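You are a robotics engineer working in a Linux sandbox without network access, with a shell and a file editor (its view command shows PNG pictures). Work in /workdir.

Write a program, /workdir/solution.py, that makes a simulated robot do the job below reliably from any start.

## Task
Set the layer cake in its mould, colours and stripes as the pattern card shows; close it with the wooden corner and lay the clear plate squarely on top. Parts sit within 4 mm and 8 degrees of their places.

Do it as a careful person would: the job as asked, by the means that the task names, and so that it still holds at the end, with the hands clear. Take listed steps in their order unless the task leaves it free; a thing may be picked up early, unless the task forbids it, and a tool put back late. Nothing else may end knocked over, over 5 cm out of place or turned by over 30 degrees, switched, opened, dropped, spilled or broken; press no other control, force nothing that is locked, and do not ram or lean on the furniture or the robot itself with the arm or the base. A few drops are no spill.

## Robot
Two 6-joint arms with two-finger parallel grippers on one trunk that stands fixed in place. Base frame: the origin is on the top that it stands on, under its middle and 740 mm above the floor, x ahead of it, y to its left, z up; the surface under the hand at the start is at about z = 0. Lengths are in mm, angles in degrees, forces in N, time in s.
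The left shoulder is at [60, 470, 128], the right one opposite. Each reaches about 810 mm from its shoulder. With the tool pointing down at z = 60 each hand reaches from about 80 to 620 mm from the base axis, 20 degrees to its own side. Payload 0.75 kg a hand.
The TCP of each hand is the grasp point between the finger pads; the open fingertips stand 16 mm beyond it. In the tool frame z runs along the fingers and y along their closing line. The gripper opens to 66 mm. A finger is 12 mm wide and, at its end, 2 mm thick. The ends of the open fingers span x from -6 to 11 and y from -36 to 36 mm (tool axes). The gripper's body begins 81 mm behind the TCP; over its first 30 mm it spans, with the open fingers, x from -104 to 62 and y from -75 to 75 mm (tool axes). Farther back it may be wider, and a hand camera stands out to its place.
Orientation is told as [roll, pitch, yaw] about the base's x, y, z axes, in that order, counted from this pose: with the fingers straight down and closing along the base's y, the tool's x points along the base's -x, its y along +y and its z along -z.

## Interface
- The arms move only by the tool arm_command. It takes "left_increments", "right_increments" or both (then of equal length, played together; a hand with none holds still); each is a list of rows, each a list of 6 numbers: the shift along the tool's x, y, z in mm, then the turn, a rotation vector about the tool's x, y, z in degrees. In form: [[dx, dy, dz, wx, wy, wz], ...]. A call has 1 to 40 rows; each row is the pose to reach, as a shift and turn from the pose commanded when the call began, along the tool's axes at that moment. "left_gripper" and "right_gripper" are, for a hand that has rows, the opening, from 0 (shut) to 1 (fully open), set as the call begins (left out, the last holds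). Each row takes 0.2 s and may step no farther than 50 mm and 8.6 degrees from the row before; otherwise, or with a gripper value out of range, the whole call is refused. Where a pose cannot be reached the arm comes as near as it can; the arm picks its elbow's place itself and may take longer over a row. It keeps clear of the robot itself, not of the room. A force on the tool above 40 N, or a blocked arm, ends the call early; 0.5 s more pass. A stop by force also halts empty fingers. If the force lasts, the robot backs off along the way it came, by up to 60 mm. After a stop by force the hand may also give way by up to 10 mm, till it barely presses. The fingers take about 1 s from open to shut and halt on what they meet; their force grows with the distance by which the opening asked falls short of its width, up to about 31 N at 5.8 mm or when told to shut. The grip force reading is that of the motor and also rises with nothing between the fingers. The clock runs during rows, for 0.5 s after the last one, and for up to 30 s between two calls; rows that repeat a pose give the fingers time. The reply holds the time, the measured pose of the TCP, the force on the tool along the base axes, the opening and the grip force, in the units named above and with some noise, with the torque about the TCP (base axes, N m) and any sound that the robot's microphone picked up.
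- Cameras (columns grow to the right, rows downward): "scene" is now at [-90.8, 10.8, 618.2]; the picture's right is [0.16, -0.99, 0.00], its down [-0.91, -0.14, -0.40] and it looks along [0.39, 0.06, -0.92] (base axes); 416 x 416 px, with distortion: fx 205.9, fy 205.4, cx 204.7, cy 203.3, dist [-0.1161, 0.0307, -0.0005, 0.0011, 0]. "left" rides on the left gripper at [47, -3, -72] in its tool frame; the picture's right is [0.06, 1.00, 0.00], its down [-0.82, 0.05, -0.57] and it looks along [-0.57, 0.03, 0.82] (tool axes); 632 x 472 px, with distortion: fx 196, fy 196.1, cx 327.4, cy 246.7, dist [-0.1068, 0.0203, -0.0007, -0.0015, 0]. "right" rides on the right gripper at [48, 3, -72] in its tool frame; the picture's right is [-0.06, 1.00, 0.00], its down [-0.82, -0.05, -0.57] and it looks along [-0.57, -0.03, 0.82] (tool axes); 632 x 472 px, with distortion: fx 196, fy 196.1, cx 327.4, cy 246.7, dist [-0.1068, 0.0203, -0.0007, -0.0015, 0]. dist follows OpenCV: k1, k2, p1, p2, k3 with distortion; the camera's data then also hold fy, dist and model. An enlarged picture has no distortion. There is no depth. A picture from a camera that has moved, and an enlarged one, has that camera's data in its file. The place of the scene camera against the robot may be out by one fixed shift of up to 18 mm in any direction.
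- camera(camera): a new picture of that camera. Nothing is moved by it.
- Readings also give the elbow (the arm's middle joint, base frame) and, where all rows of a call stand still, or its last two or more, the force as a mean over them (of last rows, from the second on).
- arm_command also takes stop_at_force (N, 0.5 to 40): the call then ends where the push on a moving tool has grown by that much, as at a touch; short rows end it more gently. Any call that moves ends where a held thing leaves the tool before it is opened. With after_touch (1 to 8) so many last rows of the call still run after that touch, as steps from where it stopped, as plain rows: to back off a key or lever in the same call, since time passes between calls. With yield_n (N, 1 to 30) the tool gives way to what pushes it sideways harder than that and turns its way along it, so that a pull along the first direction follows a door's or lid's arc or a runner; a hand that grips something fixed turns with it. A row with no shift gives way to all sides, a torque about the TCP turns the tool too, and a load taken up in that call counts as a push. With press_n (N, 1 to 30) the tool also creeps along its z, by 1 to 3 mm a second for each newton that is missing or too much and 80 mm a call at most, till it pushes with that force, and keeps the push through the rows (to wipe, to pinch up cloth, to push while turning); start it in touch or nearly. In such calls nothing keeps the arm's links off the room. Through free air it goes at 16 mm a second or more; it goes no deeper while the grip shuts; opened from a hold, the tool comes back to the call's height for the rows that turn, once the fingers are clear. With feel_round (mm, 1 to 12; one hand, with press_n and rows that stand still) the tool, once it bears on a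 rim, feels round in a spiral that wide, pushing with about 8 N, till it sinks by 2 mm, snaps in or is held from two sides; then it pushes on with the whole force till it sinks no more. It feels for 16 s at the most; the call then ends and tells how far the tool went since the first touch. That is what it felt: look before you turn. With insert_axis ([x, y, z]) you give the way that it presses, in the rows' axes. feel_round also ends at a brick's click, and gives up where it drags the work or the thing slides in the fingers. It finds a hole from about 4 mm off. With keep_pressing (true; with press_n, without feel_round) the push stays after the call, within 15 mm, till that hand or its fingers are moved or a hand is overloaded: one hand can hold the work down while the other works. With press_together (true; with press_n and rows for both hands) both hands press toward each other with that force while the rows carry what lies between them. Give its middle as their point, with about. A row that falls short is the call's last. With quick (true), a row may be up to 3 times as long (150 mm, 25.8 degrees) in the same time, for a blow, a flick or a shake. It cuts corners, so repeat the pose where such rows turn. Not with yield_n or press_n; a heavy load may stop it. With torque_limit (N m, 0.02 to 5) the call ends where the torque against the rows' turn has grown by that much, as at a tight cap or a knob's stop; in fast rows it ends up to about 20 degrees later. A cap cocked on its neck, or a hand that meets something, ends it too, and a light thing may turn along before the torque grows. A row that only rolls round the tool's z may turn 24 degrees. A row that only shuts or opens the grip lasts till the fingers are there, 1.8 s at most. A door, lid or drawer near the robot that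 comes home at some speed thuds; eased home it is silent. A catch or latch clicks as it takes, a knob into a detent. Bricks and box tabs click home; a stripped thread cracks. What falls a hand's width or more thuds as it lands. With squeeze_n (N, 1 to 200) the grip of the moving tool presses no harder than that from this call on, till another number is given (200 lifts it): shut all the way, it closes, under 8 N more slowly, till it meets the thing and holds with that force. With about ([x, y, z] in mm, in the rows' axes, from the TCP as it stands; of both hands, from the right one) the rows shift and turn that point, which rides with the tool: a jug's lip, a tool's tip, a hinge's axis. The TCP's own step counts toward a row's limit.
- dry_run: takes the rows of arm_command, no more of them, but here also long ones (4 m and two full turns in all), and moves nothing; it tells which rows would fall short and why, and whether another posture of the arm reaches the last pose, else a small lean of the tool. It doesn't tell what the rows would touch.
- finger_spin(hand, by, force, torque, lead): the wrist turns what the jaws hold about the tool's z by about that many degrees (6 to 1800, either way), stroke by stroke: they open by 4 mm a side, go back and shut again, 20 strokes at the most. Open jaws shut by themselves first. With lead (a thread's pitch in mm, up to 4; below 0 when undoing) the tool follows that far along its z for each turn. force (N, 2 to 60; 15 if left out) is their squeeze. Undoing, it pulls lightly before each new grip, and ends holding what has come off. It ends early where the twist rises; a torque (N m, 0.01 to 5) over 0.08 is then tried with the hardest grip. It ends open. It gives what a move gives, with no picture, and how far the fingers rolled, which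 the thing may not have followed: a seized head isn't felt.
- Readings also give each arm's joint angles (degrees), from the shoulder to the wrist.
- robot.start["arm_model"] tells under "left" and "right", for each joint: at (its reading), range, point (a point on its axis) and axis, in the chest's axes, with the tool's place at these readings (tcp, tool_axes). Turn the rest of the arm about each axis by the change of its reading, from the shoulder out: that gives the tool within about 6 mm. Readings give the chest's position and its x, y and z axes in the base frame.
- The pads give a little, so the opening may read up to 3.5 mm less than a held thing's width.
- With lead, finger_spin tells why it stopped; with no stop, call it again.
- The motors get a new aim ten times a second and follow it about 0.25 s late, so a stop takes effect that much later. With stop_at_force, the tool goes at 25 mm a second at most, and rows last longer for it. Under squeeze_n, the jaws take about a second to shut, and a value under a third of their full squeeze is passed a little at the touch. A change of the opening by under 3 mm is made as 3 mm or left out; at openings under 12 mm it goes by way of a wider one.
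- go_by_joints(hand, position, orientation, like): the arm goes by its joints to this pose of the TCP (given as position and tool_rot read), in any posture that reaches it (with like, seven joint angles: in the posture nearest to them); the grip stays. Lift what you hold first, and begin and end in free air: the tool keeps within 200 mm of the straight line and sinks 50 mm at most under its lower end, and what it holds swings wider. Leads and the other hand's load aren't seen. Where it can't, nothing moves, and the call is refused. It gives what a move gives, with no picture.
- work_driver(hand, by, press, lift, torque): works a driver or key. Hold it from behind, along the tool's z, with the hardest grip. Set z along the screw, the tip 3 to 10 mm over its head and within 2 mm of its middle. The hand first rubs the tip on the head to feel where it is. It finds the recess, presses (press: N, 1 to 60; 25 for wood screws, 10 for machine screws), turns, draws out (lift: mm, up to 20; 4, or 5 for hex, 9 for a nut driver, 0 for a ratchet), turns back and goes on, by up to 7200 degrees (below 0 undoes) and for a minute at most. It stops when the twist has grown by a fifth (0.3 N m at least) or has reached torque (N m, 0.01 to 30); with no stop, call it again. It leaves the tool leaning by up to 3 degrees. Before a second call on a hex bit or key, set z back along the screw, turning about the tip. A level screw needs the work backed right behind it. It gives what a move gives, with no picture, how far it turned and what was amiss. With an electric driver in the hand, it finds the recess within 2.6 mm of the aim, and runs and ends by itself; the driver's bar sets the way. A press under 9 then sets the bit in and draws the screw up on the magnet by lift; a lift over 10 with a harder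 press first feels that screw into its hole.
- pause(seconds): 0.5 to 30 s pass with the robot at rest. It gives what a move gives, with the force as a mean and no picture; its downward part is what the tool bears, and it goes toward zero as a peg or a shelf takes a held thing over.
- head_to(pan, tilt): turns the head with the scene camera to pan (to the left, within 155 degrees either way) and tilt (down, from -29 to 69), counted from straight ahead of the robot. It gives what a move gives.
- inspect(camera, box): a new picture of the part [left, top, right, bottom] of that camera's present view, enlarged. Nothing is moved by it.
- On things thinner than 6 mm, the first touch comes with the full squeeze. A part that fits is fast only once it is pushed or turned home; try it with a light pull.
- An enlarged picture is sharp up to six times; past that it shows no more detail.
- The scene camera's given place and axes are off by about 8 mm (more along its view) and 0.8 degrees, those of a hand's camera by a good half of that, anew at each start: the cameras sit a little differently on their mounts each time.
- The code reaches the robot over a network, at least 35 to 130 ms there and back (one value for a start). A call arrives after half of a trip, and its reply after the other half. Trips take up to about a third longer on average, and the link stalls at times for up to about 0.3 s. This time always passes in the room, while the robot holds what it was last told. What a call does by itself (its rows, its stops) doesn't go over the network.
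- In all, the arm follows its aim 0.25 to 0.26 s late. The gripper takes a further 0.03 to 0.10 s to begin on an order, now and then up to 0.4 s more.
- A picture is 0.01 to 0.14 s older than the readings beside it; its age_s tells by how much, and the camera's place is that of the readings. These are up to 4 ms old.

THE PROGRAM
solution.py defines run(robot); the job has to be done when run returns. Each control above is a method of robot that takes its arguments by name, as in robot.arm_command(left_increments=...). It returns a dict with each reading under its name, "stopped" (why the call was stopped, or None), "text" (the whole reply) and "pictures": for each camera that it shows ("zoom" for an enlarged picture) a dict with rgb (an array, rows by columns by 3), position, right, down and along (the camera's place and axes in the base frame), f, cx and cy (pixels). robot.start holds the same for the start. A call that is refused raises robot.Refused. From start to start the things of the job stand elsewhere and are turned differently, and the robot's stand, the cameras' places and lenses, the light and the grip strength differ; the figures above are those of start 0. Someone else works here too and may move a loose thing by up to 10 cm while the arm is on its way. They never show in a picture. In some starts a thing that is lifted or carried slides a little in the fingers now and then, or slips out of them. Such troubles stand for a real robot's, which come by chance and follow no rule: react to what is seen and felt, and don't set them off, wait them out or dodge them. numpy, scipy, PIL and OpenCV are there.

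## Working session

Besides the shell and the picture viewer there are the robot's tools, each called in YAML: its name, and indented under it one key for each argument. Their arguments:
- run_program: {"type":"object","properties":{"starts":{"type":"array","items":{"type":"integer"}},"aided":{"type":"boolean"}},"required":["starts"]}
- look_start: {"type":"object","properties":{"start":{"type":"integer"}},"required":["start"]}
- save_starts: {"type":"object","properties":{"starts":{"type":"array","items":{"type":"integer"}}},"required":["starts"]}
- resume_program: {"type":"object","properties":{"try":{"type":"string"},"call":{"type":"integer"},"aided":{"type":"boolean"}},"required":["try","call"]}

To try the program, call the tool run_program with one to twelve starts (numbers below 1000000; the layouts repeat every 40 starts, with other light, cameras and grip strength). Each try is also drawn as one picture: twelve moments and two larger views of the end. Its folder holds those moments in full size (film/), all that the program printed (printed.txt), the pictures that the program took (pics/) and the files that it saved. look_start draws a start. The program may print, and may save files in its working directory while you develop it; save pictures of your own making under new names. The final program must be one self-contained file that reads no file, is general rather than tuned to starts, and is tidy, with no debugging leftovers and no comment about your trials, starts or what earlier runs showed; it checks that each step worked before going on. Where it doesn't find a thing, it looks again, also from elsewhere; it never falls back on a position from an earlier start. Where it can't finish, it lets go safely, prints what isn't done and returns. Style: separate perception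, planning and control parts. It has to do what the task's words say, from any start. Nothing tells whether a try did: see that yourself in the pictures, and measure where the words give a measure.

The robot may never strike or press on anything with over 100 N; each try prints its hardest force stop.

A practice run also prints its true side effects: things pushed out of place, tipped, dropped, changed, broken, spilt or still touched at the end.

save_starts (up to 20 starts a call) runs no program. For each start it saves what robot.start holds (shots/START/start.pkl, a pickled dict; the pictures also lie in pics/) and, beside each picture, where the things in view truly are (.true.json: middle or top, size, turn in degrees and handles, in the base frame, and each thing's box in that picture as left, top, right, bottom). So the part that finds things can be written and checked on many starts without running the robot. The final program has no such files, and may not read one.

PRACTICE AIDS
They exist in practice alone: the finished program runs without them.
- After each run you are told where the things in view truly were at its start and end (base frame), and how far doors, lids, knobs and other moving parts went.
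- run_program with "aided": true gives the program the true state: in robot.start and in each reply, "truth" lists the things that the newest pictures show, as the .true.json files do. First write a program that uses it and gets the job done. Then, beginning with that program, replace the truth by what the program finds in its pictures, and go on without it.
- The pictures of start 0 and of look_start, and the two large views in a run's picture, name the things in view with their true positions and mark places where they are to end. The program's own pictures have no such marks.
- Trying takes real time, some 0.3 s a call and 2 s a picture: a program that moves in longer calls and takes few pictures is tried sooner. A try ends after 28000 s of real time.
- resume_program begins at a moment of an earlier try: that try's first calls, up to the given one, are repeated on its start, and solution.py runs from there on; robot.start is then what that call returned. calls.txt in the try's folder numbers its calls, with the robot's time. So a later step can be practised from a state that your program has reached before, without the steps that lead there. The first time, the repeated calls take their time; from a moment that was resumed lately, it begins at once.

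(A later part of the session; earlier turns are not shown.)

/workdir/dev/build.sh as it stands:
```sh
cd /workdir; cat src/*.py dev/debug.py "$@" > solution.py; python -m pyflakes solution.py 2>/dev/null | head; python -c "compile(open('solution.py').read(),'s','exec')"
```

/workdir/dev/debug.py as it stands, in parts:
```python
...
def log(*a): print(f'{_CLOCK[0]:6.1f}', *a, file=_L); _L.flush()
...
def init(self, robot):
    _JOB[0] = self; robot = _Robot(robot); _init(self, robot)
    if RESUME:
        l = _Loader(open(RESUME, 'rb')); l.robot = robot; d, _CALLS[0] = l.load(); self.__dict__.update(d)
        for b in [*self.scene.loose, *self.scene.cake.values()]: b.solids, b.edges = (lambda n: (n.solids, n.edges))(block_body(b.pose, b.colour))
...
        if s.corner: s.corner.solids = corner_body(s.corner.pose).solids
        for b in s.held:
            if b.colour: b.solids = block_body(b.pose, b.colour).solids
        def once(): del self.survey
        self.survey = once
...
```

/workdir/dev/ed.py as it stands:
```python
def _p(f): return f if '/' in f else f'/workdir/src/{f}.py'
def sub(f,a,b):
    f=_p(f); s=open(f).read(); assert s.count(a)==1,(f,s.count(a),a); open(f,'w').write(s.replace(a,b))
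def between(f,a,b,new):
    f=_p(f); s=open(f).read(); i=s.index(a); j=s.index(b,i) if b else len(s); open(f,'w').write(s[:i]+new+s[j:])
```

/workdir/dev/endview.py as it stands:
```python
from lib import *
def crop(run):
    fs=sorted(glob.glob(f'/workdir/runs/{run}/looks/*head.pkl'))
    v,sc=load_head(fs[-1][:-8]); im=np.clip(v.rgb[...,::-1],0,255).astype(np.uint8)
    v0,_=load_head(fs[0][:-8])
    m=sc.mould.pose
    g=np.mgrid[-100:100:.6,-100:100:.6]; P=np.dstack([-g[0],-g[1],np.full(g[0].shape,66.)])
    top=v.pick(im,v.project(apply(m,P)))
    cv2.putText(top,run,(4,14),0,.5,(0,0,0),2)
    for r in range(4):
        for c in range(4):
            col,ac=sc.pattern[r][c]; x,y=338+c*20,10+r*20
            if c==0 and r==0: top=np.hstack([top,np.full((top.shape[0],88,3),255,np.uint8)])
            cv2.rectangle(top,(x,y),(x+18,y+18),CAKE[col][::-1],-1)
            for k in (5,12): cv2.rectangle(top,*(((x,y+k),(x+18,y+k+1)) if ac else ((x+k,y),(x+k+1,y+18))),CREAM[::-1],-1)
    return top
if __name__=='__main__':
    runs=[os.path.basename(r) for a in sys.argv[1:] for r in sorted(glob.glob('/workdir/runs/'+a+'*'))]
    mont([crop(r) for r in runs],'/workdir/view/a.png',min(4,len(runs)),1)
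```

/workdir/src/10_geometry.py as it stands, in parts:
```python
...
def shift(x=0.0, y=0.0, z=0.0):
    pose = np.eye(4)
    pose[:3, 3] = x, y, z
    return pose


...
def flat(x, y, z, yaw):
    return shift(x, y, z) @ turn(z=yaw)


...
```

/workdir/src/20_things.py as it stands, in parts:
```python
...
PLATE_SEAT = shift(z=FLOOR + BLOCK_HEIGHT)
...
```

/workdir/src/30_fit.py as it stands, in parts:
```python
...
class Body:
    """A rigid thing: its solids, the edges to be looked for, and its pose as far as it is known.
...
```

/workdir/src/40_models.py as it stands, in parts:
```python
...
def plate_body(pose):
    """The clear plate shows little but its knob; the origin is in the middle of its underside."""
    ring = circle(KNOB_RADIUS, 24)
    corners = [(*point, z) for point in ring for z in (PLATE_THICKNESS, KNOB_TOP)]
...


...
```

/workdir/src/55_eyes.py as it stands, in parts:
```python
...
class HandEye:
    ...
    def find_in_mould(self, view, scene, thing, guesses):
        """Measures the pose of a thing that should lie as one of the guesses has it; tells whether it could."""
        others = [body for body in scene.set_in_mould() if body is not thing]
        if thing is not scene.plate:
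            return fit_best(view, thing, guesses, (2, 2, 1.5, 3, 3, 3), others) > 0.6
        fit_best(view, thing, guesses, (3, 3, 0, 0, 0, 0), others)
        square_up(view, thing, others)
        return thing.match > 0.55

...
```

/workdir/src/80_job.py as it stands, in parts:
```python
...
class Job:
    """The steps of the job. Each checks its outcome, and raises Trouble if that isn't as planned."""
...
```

resume_program:
  try: "034_start60"
  call: 571

```text
start 60: the program crashed; ended at 843 s after 4 calls; force stops 0; side effects: none; picture: runs/035_start60/film.png
truly, at the start (base frame, mm): cake mould middle [162.0, -62.0, 26.0], turned -90.0 degrees; striped cake block middle [192.0, 248.0, 27.0], turned 7.0 degrees; striped cake block middle [282.0, -419.0, 27.0], turned -79.0 degrees; striped cake block middle [261.0, 124.0, 27.0], turned -91.0 degrees; striped cake block middle [191.0, 311.0, 27.0], turned 11.0 degrees; striped cake block middle [260.0, 187.0, 27.0], turned -85.0 degrees; striped cake block middle [204.0, -300.0, 27.0], turned -88.0 degrees; striped cake block middle [195.0, 122.0, 27.0], turned 5.0 degrees; striped cake block middle [269.0, -294.0, 27.0], turned 15.0 degrees; striped cake block middle [263.0, -231.0, 27.0], turned -90.0 degrees; striped cake block middle [217.0, -426.0, 27.0], turned -90.0 degrees; striped cake block middle [197.0, -238.0, 27.0], turned 3.0 degrees; striped cake block middle [276.0, -356.0, 27.0], turned -85.0 degrees; striped cake block middle [258.0, 250.0, 27.0], turned -81.0 degrees; striped cake block middle [194.0, 185.0, 27.0], turned -80.0 degrees; striped cake block middle [257.0, 313.0, 27.0], turned -84.0 degrees
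truly, at the end (base frame, mm): cake mould middle [162.0, -62.0, 26.0], turned -90.0 degrees; striped cake block middle [204.0, -20.0, 46.0], turned 90.0 degrees; striped cake block middle [175.0, -103.0, 46.0], turned -90.0 degrees; striped cake block middle [148.0, -103.0, 46.0], turned -180.0 degrees; striped cake block middle [121.0, -21.0, 46.0], turned 0.0 degrees; striped cake block middle [177.0, -21.0, 46.0], turned 0.0 degrees; striped cake block middle [148.0, -76.0, 46.0], turned -90.0 degrees; striped cake block middle [175.0, -48.0, 46.0], turned -90.0 degrees; striped cake block middle [121.0, -76.0, 46.0], turned 0.0 degrees; striped cake block middle [203.0, -49.0, 46.0], turned 0.0 degrees; striped cake block middle [148.0, -49.0, 46.0], turned 0.0 degrees; striped cake block middle [176.0, -76.0, 46.0], turned 0.0 degrees; striped cake block middle [121.0, -48.0, 46.0], turned -90.0 degrees; striped cake block middle [204.0, -103.0, 46.0], turned 0.0 degrees; striped cake block middle [204.0, -76.0, 46.0], turned 90.0 degrees; striped cake block middle [148.0, -21.0, 46.0], turned -90.0 degrees
Traceback (most recent call last):
  File "solution.py", line 2483, in run
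    try: _run(robot)
         ~~~~^^^^^^^
  File "solution.py", line 2312, in run
    job.work()
    ~~~~~~~~^^
  File "solution.py", line 2291, in work
    self.advance()
    ~~~~~~~~~~~~^^
  File "solution.py", line 2277, in advance
    self.cover_cake()
    ~~~~~~~~~~~~~~~^^
  File "solution.py", line 2458, in g
    def g(self, *a, **k): _save(self, (tag, *[x for x in a if isinstance(x, tuple)])); return f(self, *a, **k)
                                                                                              ~^^^^^^^^^^^^^^^
  File "solution.py", line 2242, in cover_cake
    arm = self.fetch(plate, plate_grasps(), PLATE_SEAT)
  File "solution.py", line 2180, in fetch
    self.look_at_part(arm, part)
    ~~~~~~~~~~~~~~~~~^^^^^^^^^^^
  File "solution.py", line 1992, in look_at_part
    if not eye.locate_part(eye.view(wide=True), self.scene, part):
           ~~~~~~~~~~~~~~~^^^^^^^^^^^^^^^^^^^^^^^^^^^^^^^^^^^^^^^
  File "solution.py", line 1279, in locate_part
    if not self.locate(view, [part], {part: 0.0}):
           ~~~~~~~~~~~^^^^^^^^^^^^^^^^^^^^^^^^^^^
  File "solution.py", line 2350, in locate
    ok = _locate(self, view, anchors, play, *a, **k)
  File "solution.py", line 1239, in locate
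    if align(view, anchors, rest, spans) < 0.55:
       ~~~~~^^^^^^^^^^^^^^^^^^^^^^^^^^^^
  File "solution.py", line 544, in align
    fit(view, fixed, (6, 6, 6, play, play, 2), others, reaches)
    ~~~^^^^^^^^^^^^^^^^^^^^^^^^^^^^^^^^^^^^^^^^^^^^^^^^^^^^^^^^
  File "solution.py", line 447, in fit
    found, normals, clear = marks.measure(view, reach)
                            ~~~~~~~~~~~~~^^^^^^^^^^^^^
  File "solution.py", line 415, in measure
    change = self.change * (1 - np.outer([body.gloss for body in self.bodies], (0, 1, 1)))[self.owner]
                                          ^^^^^^^^^^
AttributeError: 'Body' object has no attribute 'gloss'
```

```bash
cd /workdir; python - <<'E'
exec(open('dev/ed.py').read())
s=open('dev/debug.py').read()
if 'Body.gloss' not in s:
    sub('dev/debug.py',"        s = self.scene\n","        s = self.scene; Body.gloss = 0.0\n        if s.plate: s.plate.gloss = plate_body(s.plate.pose).gloss\n")
E
grep -n "gloss" dev/debug.py src/*.py; cat dev/r.py; sh dev/build.sh dev/r.py
```

```text
dev/debug.py:135:        s = self.scene; Body.gloss = 0.0
dev/debug.py:136:        if s.plate: s.plate.gloss = plate_body(s.plate.pose).gloss
src/30_fit.py:40:    Its gloss, from 0 to 1, is how much it takes on the hue of what is round it.
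src/30_fit.py:43:    def __init__(self, name, pose, solids, edges=(), colour=None, gloss=0.0):
src/30_fit.py:46:        self.colour, self.gloss = colour, gloss
src/30_fit.py:241:        change = self.change * (1 - np.outer([body.gloss for body in self.bodies], (0, 1, 1)))[self.owner]
src/40_models.py:80:    return Body("plate", pose, [Solid(corners, BLACK)], outline(ring, PLATE_THICKNESS, KNOB_TOP), gloss=0.65)
RESUME='/workdir/runs/034_start60/state_571.pkl'
```

resume_program:
  try: "034_start60"
  call: 571

```text
start 60: the program ran to its end; ended at 883 s after 37 calls; force stops 0; side effects: none; picture: runs/036_start60/film.png
truly, at the start (base frame, mm): cake mould middle [162.0, -62.0, 26.0], turned -90.0 degrees; striped cake block middle [192.0, 248.0, 27.0], turned 7.0 degrees; striped cake block middle [282.0, -419.0, 27.0], turned -79.0 degrees; striped cake block middle [261.0, 124.0, 27.0], turned -91.0 degrees; striped cake block middle [191.0, 311.0, 27.0], turned 11.0 degrees; striped cake block middle [260.0, 187.0, 27.0], turned -85.0 degrees; striped cake block middle [204.0, -300.0, 27.0], turned -88.0 degrees; striped cake block middle [195.0, 122.0, 27.0], turned 5.0 degrees; striped cake block middle [269.0, -294.0, 27.0], turned 15.0 degrees; striped cake block middle [263.0, -231.0, 27.0], turned -90.0 degrees; striped cake block middle [217.0, -426.0, 27.0], turned -90.0 degrees; striped cake block middle [197.0, -238.0, 27.0], turned 3.0 degrees; striped cake block middle [276.0, -356.0, 27.0], turned -85.0 degrees; striped cake block middle [258.0, 250.0, 27.0], turned -81.0 degrees; striped cake block middle [194.0, 185.0, 27.0], turned -80.0 degrees; striped cake block middle [257.0, 313.0, 27.0], turned -84.0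 degrees
truly, at the end (base frame, mm): cake mould middle [162.0, -62.0, 26.0], turned -90.0 degrees; striped cake block middle [204.0, -20.0, 46.0], turned 90.0 degrees; striped cake block middle [175.0, -103.0, 46.0], turned -90.0 degrees; striped cake block middle [148.0, -103.0, 46.0], turned -180.0 degrees; striped cake block middle [121.0, -21.0, 46.0], turned 0.0 degrees; striped cake block middle [177.0, -21.0, 46.0], turned 0.0 degrees; striped cake block middle [148.0, -76.0, 46.0], turned -90.0 degrees; striped cake block middle [175.0, -48.0, 46.0], turned -90.0 degrees; striped cake block middle [121.0, -76.0, 46.0], turned 0.0 degrees; striped cake block middle [203.0, -49.0, 46.0], turned 0.0 degrees; striped cake block middle [148.0, -49.0, 46.0], turned 0.0 degrees; striped cake block middle [176.0, -76.0, 46.0], turned 0.0 degrees; striped cake block middle [121.0, -48.0, 46.0], turned -90.0 degrees; striped cake block middle [204.0, -103.0, 46.0], turned 0.0 degrees; striped cake block middle [204.0, -76.0, 46.0], turned 90.0 degrees; striped cake block middle [148.0, -21.0, 46.0], turned -90.0 degrees
The cake is set, closed and covered.
```

```bash
cd /workdir; grep -E "hold|settle|SET" runs/036_start60/log.txt | cut -c1-130; echo "RESUME='/workdir/runs/034_start60/state_634.pkl'" > dev/r.py; sh dev/build.sh dev/r.py
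```

```text
 849.2    settle 3 [0.21 0.27 0.26] [ 0.39 -0.2  -0.11]
 852.1    hold ok=1 m=0.80/30 change [-0.21  0.23 -0.12  0.   -0.    0.  ] gap 17.1 33.7
 859.3    hold ok=1 m=1.00/12 change [-0.  0.  0.  0. -0. -0.] gap 17.1 33.2
 862.1    settle 2 [-0.73  0.7  -0.76] [ 0.3  -0.13 -0.02]
 862.1    hold ok=1 m=1.00/16 change [ 0.    0.    0.    0.01 -0.02  2.5 ] gap 17.1 32.6
 867.0    settle 4 [ 0.06 -0.23  0.61] [-0.11  0.05  0.25]
 867.0    hold ok=1 m=1.00/14 change [ 0. -0.  0.  0.  0. -0.] gap 17.1 32.5
 868.9    settle 1 [ 0.19 -0.09 -0.08] [-0.15 -0.04  0.19]
 872.6   SET plate 1 [-0.5  -0.37 66.  ] lean 0.0 yaw 0.0 m=0.92/26
```

resume_program:
  try: "034_start60"
  call: 634

```text
start 60: the program ran to its end; ended at 989 s after 44 calls; force stops 0; side effects: none; picture: runs/037_start60/film.png
truly, at the start (base frame, mm): cake mould middle [162.0, -62.0, 26.0], turned -90.0 degrees; striped cake block middle [192.0, 248.0, 27.0], turned 7.0 degrees; striped cake block middle [282.0, -419.0, 27.0], turned -79.0 degrees; striped cake block middle [261.0, 124.0, 27.0], turned -91.0 degrees; striped cake block middle [191.0, 311.0, 27.0], turned 11.0 degrees; striped cake block middle [260.0, 187.0, 27.0], turned -85.0 degrees; striped cake block middle [204.0, -300.0, 27.0], turned -88.0 degrees; striped cake block middle [195.0, 122.0, 27.0], turned 5.0 degrees; striped cake block middle [269.0, -294.0, 27.0], turned 15.0 degrees; striped cake block middle [263.0, -231.0, 27.0], turned -90.0 degrees; striped cake block middle [217.0, -426.0, 27.0], turned -90.0 degrees; striped cake block middle [197.0, -238.0, 27.0], turned 3.0 degrees; striped cake block middle [276.0, -356.0, 27.0], turned -85.0 degrees; striped cake block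 middle [258.0, 250.0, 27.0], turned -81.0 degrees; striped cake block middle [194.0, 185.0, 27.0], turned -80.0 degrees; striped cake block middle [257.0, 313.0, 27.0], turned -84.0 degrees
truly, at the end (base frame, mm): cake mould middle [162.0, -62.0, 26.0], turned -90.0 degrees; striped cake block middle [204.0, -20.0, 46.0], turned 90.0 degrees; striped cake block middle [175.0, -103.0, 46.0], turned -90.0 degrees; striped cake block middle [148.0, -103.0, 46.0], turned -180.0 degrees; striped cake block middle [121.0, -21.0, 46.0], turned 0.0 degrees; striped cake block middle [177.0, -21.0, 46.0], turned 0.0 degrees; striped cake block middle [148.0, -76.0, 46.0], turned -90.0 degrees; striped cake block middle [175.0, -48.0, 46.0], turned -90.0 degrees; striped cake block middle [121.0, -76.0, 46.0], turned 0.0 degrees; striped cake block middle [203.0, -49.0, 46.0], turned 0.0 degrees; striped cake block middle [148.0, -49.0, 46.0], turned 0.0 degrees; striped cake block middle [176.0, -76.0, 46.0], turned 0.0 degrees; striped cake block middle [121.0, -48.0, 46.0], turned -90.0 degrees; striped cake block middle [203.0, -103.0, 46.0], turned 0.0 degrees; striped cake block middle [204.0, -76.0, 46.0], turned 90.0 degrees; striped cake block middle [148.0, -21.0, 46.0], turned -90.0 degrees
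Looking again, as the plate isn't where it was.
The cake is set, closed and covered.
```

```bash
cd /workdir; cut -c1-150 runs/037_start60/log.txt | head -50
```

```text
   0.0 STATE ('cover_cake',) 634
 934.9  look 1 r ok=1 m=0.99/832 tip [146.6 -76.2 123.4] corr [ 0.11 -0.87  0.86  0.11 -0.1   0.02] t=0.7
 934.9    rim [-1.   0.1]
 934.9   SET plate 0 [ 0.8  -2.09 66.  ] lean 0.0 yaw -1.5 m=0.45/34
 934.9 TROUBLE the plate isn't where it was
 943.6    rim [0.   0.84]
 943.6 SURVEY 2 0 mould (array([147.1, -71.7,  -0. ]), np.float64(-0.6)) loose 0 min match 1 t=1.2 []
 943.6 STATE ('cover_cake',) 644
 947.5  look 3 l ok=1 m=1.00/32 tip [226.3 472.   97.1] corr [ 1.11  2.47  1.85  0.53  0.5  -0.16] t=0.1
 947.5    rim [1.   0.69]
 949.1  look 4 l ok=1 m=1.00/38 tip [224.6 470.4  38.2] corr [-0.78 -0.24 -2.47  0.39  0.33 -0.13] t=0.1
 949.1    rim [0.   0.61]
 950.5  look 5 l ok=1 m=1.00/39 tip [225.9 470.6  14.3] corr [-0.2   0.18 -0.52  0.11  0.72  0.2 ] t=0.1
 950.5    rim [0.5  0.58]
 951.8    settle 1 [ 0.59 -0.03 -0.05] [ 0.31  0.21 -0.09]
 953.4   grip 0 -> 16.8 32.6
 954.6    rim [-0.5   0.51]
 954.6    hold ok=1 m=0.80/29 change [-1.5   0.08 -1.86 -0.   -0.    0.5 ] gap 16.8 33.2
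 965.0  look 7 l ok=1 m=0.89/813 tip [145.6 -71.7  92.8] corr [ 0.03 -0.05  0.38  0.04 -0.01  0.1 ] t=0.5
 965.0    rim [-3.    0.25]
 965.0    hold ok=1 m=1.00/18 change [ 0.   -0.   -0.   -0.02 -0.01  3.  ] gap 16.8 33.3
 967.8    settle 2 [-0.28  0.04 -1.  ] [-0.2   0.19 -0.02]
 967.8  look 8 l ok=1 m=0.94/851 tip [145.6 -71.5  83.1] corr [-0.02  0.07 -0.19 -0.01  0.04 -0.01] t=0.7
 967.8    rim [0.   0.47]
 967.8    hold ok=1 m=1.00/12 change [ 0.  0.  0.  0. -0.  0.] gap 16.8 33.3
 971.8    settle 3 [0.09 0.15 0.04] [-0.04  0.17  0.23]
 971.8  look 9 l ok=1 m=0.95/860 tip [145.8 -71.6  79.4] corr [-0.21 -0.03  0.09 -0.01 -0.01  0.08] t=0.7
 971.8    rim [1.   0.47]
 971.8    hold ok=1 m=1.00/10 change [ 0.    0.    0.    0.01  0.   -1.  ] gap 16.8 32.3
 975.8    settle 3 [0.24 0.38 0.64] [0.02 0.2  0.37]
 977.1   grip 32.0 -> 31.6 0.1
 979.3  look 10 l ok=1 m=0.99/836 tip [145.7 -72.  125. ] corr [ 0.43  0.03 -1.01  0.07  0.11 -0.01] t=0.6
 979.3    rim [0.   0.58]
 979.3   SET plate 1 [-0.25  0.39 66.  ] lean 0.0 yaw 0.0 m=1.00/27
 988.6 SURVEY 11 0 mould (array([147. , -71.7,  -0. ]), np.float64(-0.6)) loose 0 min match 1 t=1.0 []
 988.6    cake (  0.4,  1.1,  0.3) ( -0.5,  0.1,  0.1) (  0.8,  0.6,  0.2) (  0.2,  1.2, -0.2)
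 988.6    cake (  0.9,  0.2, -0.1) ( -0.1,  0.8,  0.4) (  0.5,  0.3, -0.0) ( -0.0, -0.9,  0.6)
 988.6    cake ( -0.0,  0.6,  0.1) ( -0.1, -0.1,  0.1) (  0.0,  0.2,  0.2) (  0.1,  0.9,  0.3)
 988.6    cake (  0.5,  0.3, -0.0) (  0.6,  0.8,  0.1) (  0.6,  0.3,  0.1) (  0.7,  0.8,  0.3)
 988.6 left fingers [ 6.73 -3.78 11.93] learnt [ 0.03  0.01  0.07 -0.04  0.13 -0.06  0.   -0.15 -0.27 -0.07  0.04  0.  ]
 988.6 right fingers [5.39 4.61 9.41] learnt [-0.13 -0.09  0.13 -0.02  0.06 -0.16 -0.02  0.04 -0.08  0.04 -0.16 -0.  ]
```

```bash
cd /workdir; python - <<'E'
exec(open('dev/ed.py').read())
sub('55_eyes','return thing.match > 0.55','return thing.match > 0.65')
E
cat > dev/inj4.py <<'E'

# ---- fault injection: plate laid off its seat, and a wrongly believed depth in the fingers ----
_SEAT = PLATE_SEAT.copy(); _CASES = [(0, -4.0, -2), (3.5, 3.0, 6), None]
_cc = Job.cover_cake; _ft = Job.fetch
def fetch(self, part, grasps, goal):
    arm = _ft(self, part, grasps, goal); arm.hold = shift(z=-5.0) @ arm.hold; log('INJECT depth'); return arm
Job.fetch = fetch
def cover_cake(self):
    global PLATE_SEAT
    case = _CASES.pop(0) if _CASES else None
    if case: PLATE_SEAT = _SEAT @ flat(case[0], case[1], 0, case[2]); log('INJECT seat', case)
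    try: _cc(self)
    finally: PLATE_SEAT = _SEAT
    if case: self.scene.covered = False
Job.cover_cake = cover_cake
E
echo "RESUME='/workdir/runs/034_start60/state_571.pkl'" > dev/r.py; sh dev/build.sh dev/r.py dev/inj4.py
```

```text
(no output)
```

resume_program:
  try: "034_start60"
  call: 571

```text
start 60: the program ran to its end; ended at 972 s after 94 calls; force stops 0; side effects: none; picture: runs/038_start60/film.png
truly, at the start (base frame, mm): cake mould middle [162.0, -62.0, 26.0], turned -90.0 degrees; striped cake block middle [192.0, 248.0, 27.0], turned 7.0 degrees; striped cake block middle [282.0, -419.0, 27.0], turned -79.0 degrees; striped cake block middle [261.0, 124.0, 27.0], turned -91.0 degrees; striped cake block middle [191.0, 311.0, 27.0], turned 11.0 degrees; striped cake block middle [260.0, 187.0, 27.0], turned -85.0 degrees; striped cake block middle [204.0, -300.0, 27.0], turned -88.0 degrees; striped cake block middle [195.0, 122.0, 27.0], turned 5.0 degrees; striped cake block middle [269.0, -294.0, 27.0], turned 15.0 degrees; striped cake block middle [263.0, -231.0, 27.0], turned -90.0 degrees; striped cake block middle [217.0, -426.0, 27.0], turned -90.0 degrees; striped cake block middle [197.0, -238.0, 27.0], turned 3.0 degrees; striped cake block middle [276.0, -356.0, 27.0], turned -85.0 degrees; striped cake block middle [258.0, 250.0, 27.0], turned -81.0 degrees; striped cake block middle [194.0, 185.0, 27.0], turned -80.0 degrees; striped cake block middle [257.0, 313.0, 27.0], turned -84.0 degrees
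truly, at the end (base frame, mm): cake mould middle [162.0, -62.0, 26.0], turned -90.0 degrees; striped cake block middle [204.0, -20.0, 46.0], turned 90.0 degrees; striped cake block middle [175.0, -103.0, 46.0], turned -90.0 degrees; striped cake block middle [148.0, -103.0, 46.0], turned -180.0 degrees; striped cake block middle [121.0, -21.0, 46.0], turned 0.0 degrees; striped cake block middle [177.0, -21.0, 46.0], turned 0.0 degrees; striped cake block middle [148.0, -76.0, 46.0], turned -90.0 degrees; striped cake block middle [175.0, -48.0, 46.0], turned -90.0 degrees; striped cake block middle [121.0, -76.0, 46.0], turned 0.0 degrees; striped cake block middle [203.0, -49.0, 46.0], turned 0.0 degrees; striped cake block middle [148.0, -49.0, 46.0], turned 0.0 degrees; striped cake block middle [176.0, -76.0, 46.0], turned 0.0 degrees; striped cake block middle [121.0, -48.0, 46.0], turned -90.0 degrees; striped cake block middle [204.0, -103.0, 46.0], turned 0.0 degrees; striped cake block middle [204.0, -76.0, 46.0], turned 90.0 degrees; striped cake block middle [148.0, -21.0, 46.0], turned -90.0 degrees
The cake is set, closed and covered.
```

```bash
cd /workdir; grep -E "INJECT|TROUBLE|hold|settle|SET" runs/038_start60/log.txt | cut -c1-130
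```

```text
   0.0 INJECT seat (0, -4.0, -2)
 847.9    settle 1 [ 0.1  -0.12 -0.67] [ 0.    0.08 -0.06]
 850.8    hold ok=1 m=0.80/29 change [-0.63 -0.18 -0.02 -0.    0.    0.  ] gap 16.8 33.2
 850.8 INJECT depth
 857.6    hold ok=1 m=0.72/19 change [-0.12 -0.    5.22  0.    0.   -3.  ] gap 16.8 33.1
 860.7    settle 2 [ 0.26 -1.93  0.96] [-0.53 -0.4   0.26]
 860.7    hold ok=1 m=1.00/17 change [ 0.   0.   0.  -0.  -0.   0.5] gap 16.8 33.3
 866.9    settle 5 [-0.05  0.46 -0.56] [-0.07  0.05  0.26]
 866.9    hold ok=1 m=1.00/19 change [ 0.  0.  0.  0.  0. -1.] gap 16.8 32.5
 870.1    settle 2 [ 0.43 -0.7   0.64] [-0.22 -0.01 -0.26]
 873.7   SET plate 1 [ 0.36 -5.03 66.  ] lean 0.0 yaw -4.0 m=0.94/33
 873.7 INJECT seat (3.5, 3.0, 6)
 892.6   SET plate 1 [ 0.47 -5.4  66.  ] lean 0.0 yaw -3.5 m=1.00/29
 894.3   SET plate 1 [ 0.46 -5.42 66.  ] lean 0.0 yaw -2.5 m=1.00/31
 896.2   SET plate 1 [ 0.86 -5.14 66.  ] lean 0.0 yaw -3.0 m=1.00/40
 900.3    settle 3 [-0.19 -0.46 -0.89] [-0.1  -0.05 -0.19]
 903.1    hold ok=1 m=0.64/22 change [-0.46 -0.39 -0.11 -0.   -0.   -1.  ] gap 17.1 32.5
 903.1 INJECT depth
 904.6    hold ok=1 m=0.60/15 change [0.19 0.06 4.71 0.   0.01 4.  ] gap 17.1 32.8
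 906.5    settle 1 [ 0.12 -0.39 -0.99] [-0.22  0.04 -0.28]
 906.5    hold ok=1 m=0.87/15 change [ 0.   -0.    0.    0.    0.01  4.  ] gap 17.1 33.0
 911.4    settle 4 [-0.41  0.01 -0.44] [-0.03  0.22  0.53]
 911.4    hold ok=1 m=0.94/17 change [ 0.  0.  0.  0. -0. -0.] gap 17.1 32.9
 915.4    settle 3 [-0.44 -0.08  0.48] [-0.1   0.27  0.02]
 919.1   SET plate 1 [ 2.24  2.39 66.  ] lean 0.0 yaw 7.0 m=0.97/33
 938.0   SET plate 1 [ 2.19  2.33 66.  ] lean 0.0 yaw 7.0 m=0.94/33
 939.9   SET plate 1 [ 2.4   2.31 66.  ] lean 0.0 yaw 2.0 m=1.00/31
 941.7   SET plate 1 [ 2.66  2.15 66.  ] lean 0.0 yaw 2.0 m=1.00/35
 945.8    settle 3 [-0.25 -0.38  0.21] [-0.1   0.02  0.07]
 948.6    hold ok=1 m=0.60/22 change [-0.16 -0.37  0.86  0.   -0.01 -7.  ] gap 16.8 32.4
 948.6 INJECT depth
 950.2    hold ok=1 m=0.64/16 change [ 0.15 -0.02  4.72  0.   -0.   -1.  ] gap 16.8 32.6
 953.4    settle 2 [ 0.34 -1.83  0.51] [-0.63 -0.27 -0.15]
 953.4    hold ok=1 m=0.90/20 change [ 0.  0.  0. -0.  0.  0.] gap 16.8 33.5
 956.3    settle 2 [-0.2  -0.16 -0.22] [-0.02  0.24  0.15]
 956.3    hold ok=1 m=0.84/19 change [-0.  0.  0. -0. -0.  0.] gap 16.8 33.0
 958.3    settle 1 [-0.    0.36 -0.43] [ 0.12  0.15 -0.08]
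 961.8   SET plate 1 [-0.64  0.35 66.  ] lean 0.0 yaw 1.5 m=0.92/25
```

```bash
cd /workdir; sh dev/build.sh; grep -c INJECT solution.py; cd dev; python endview.py 034
```

```text
0
```

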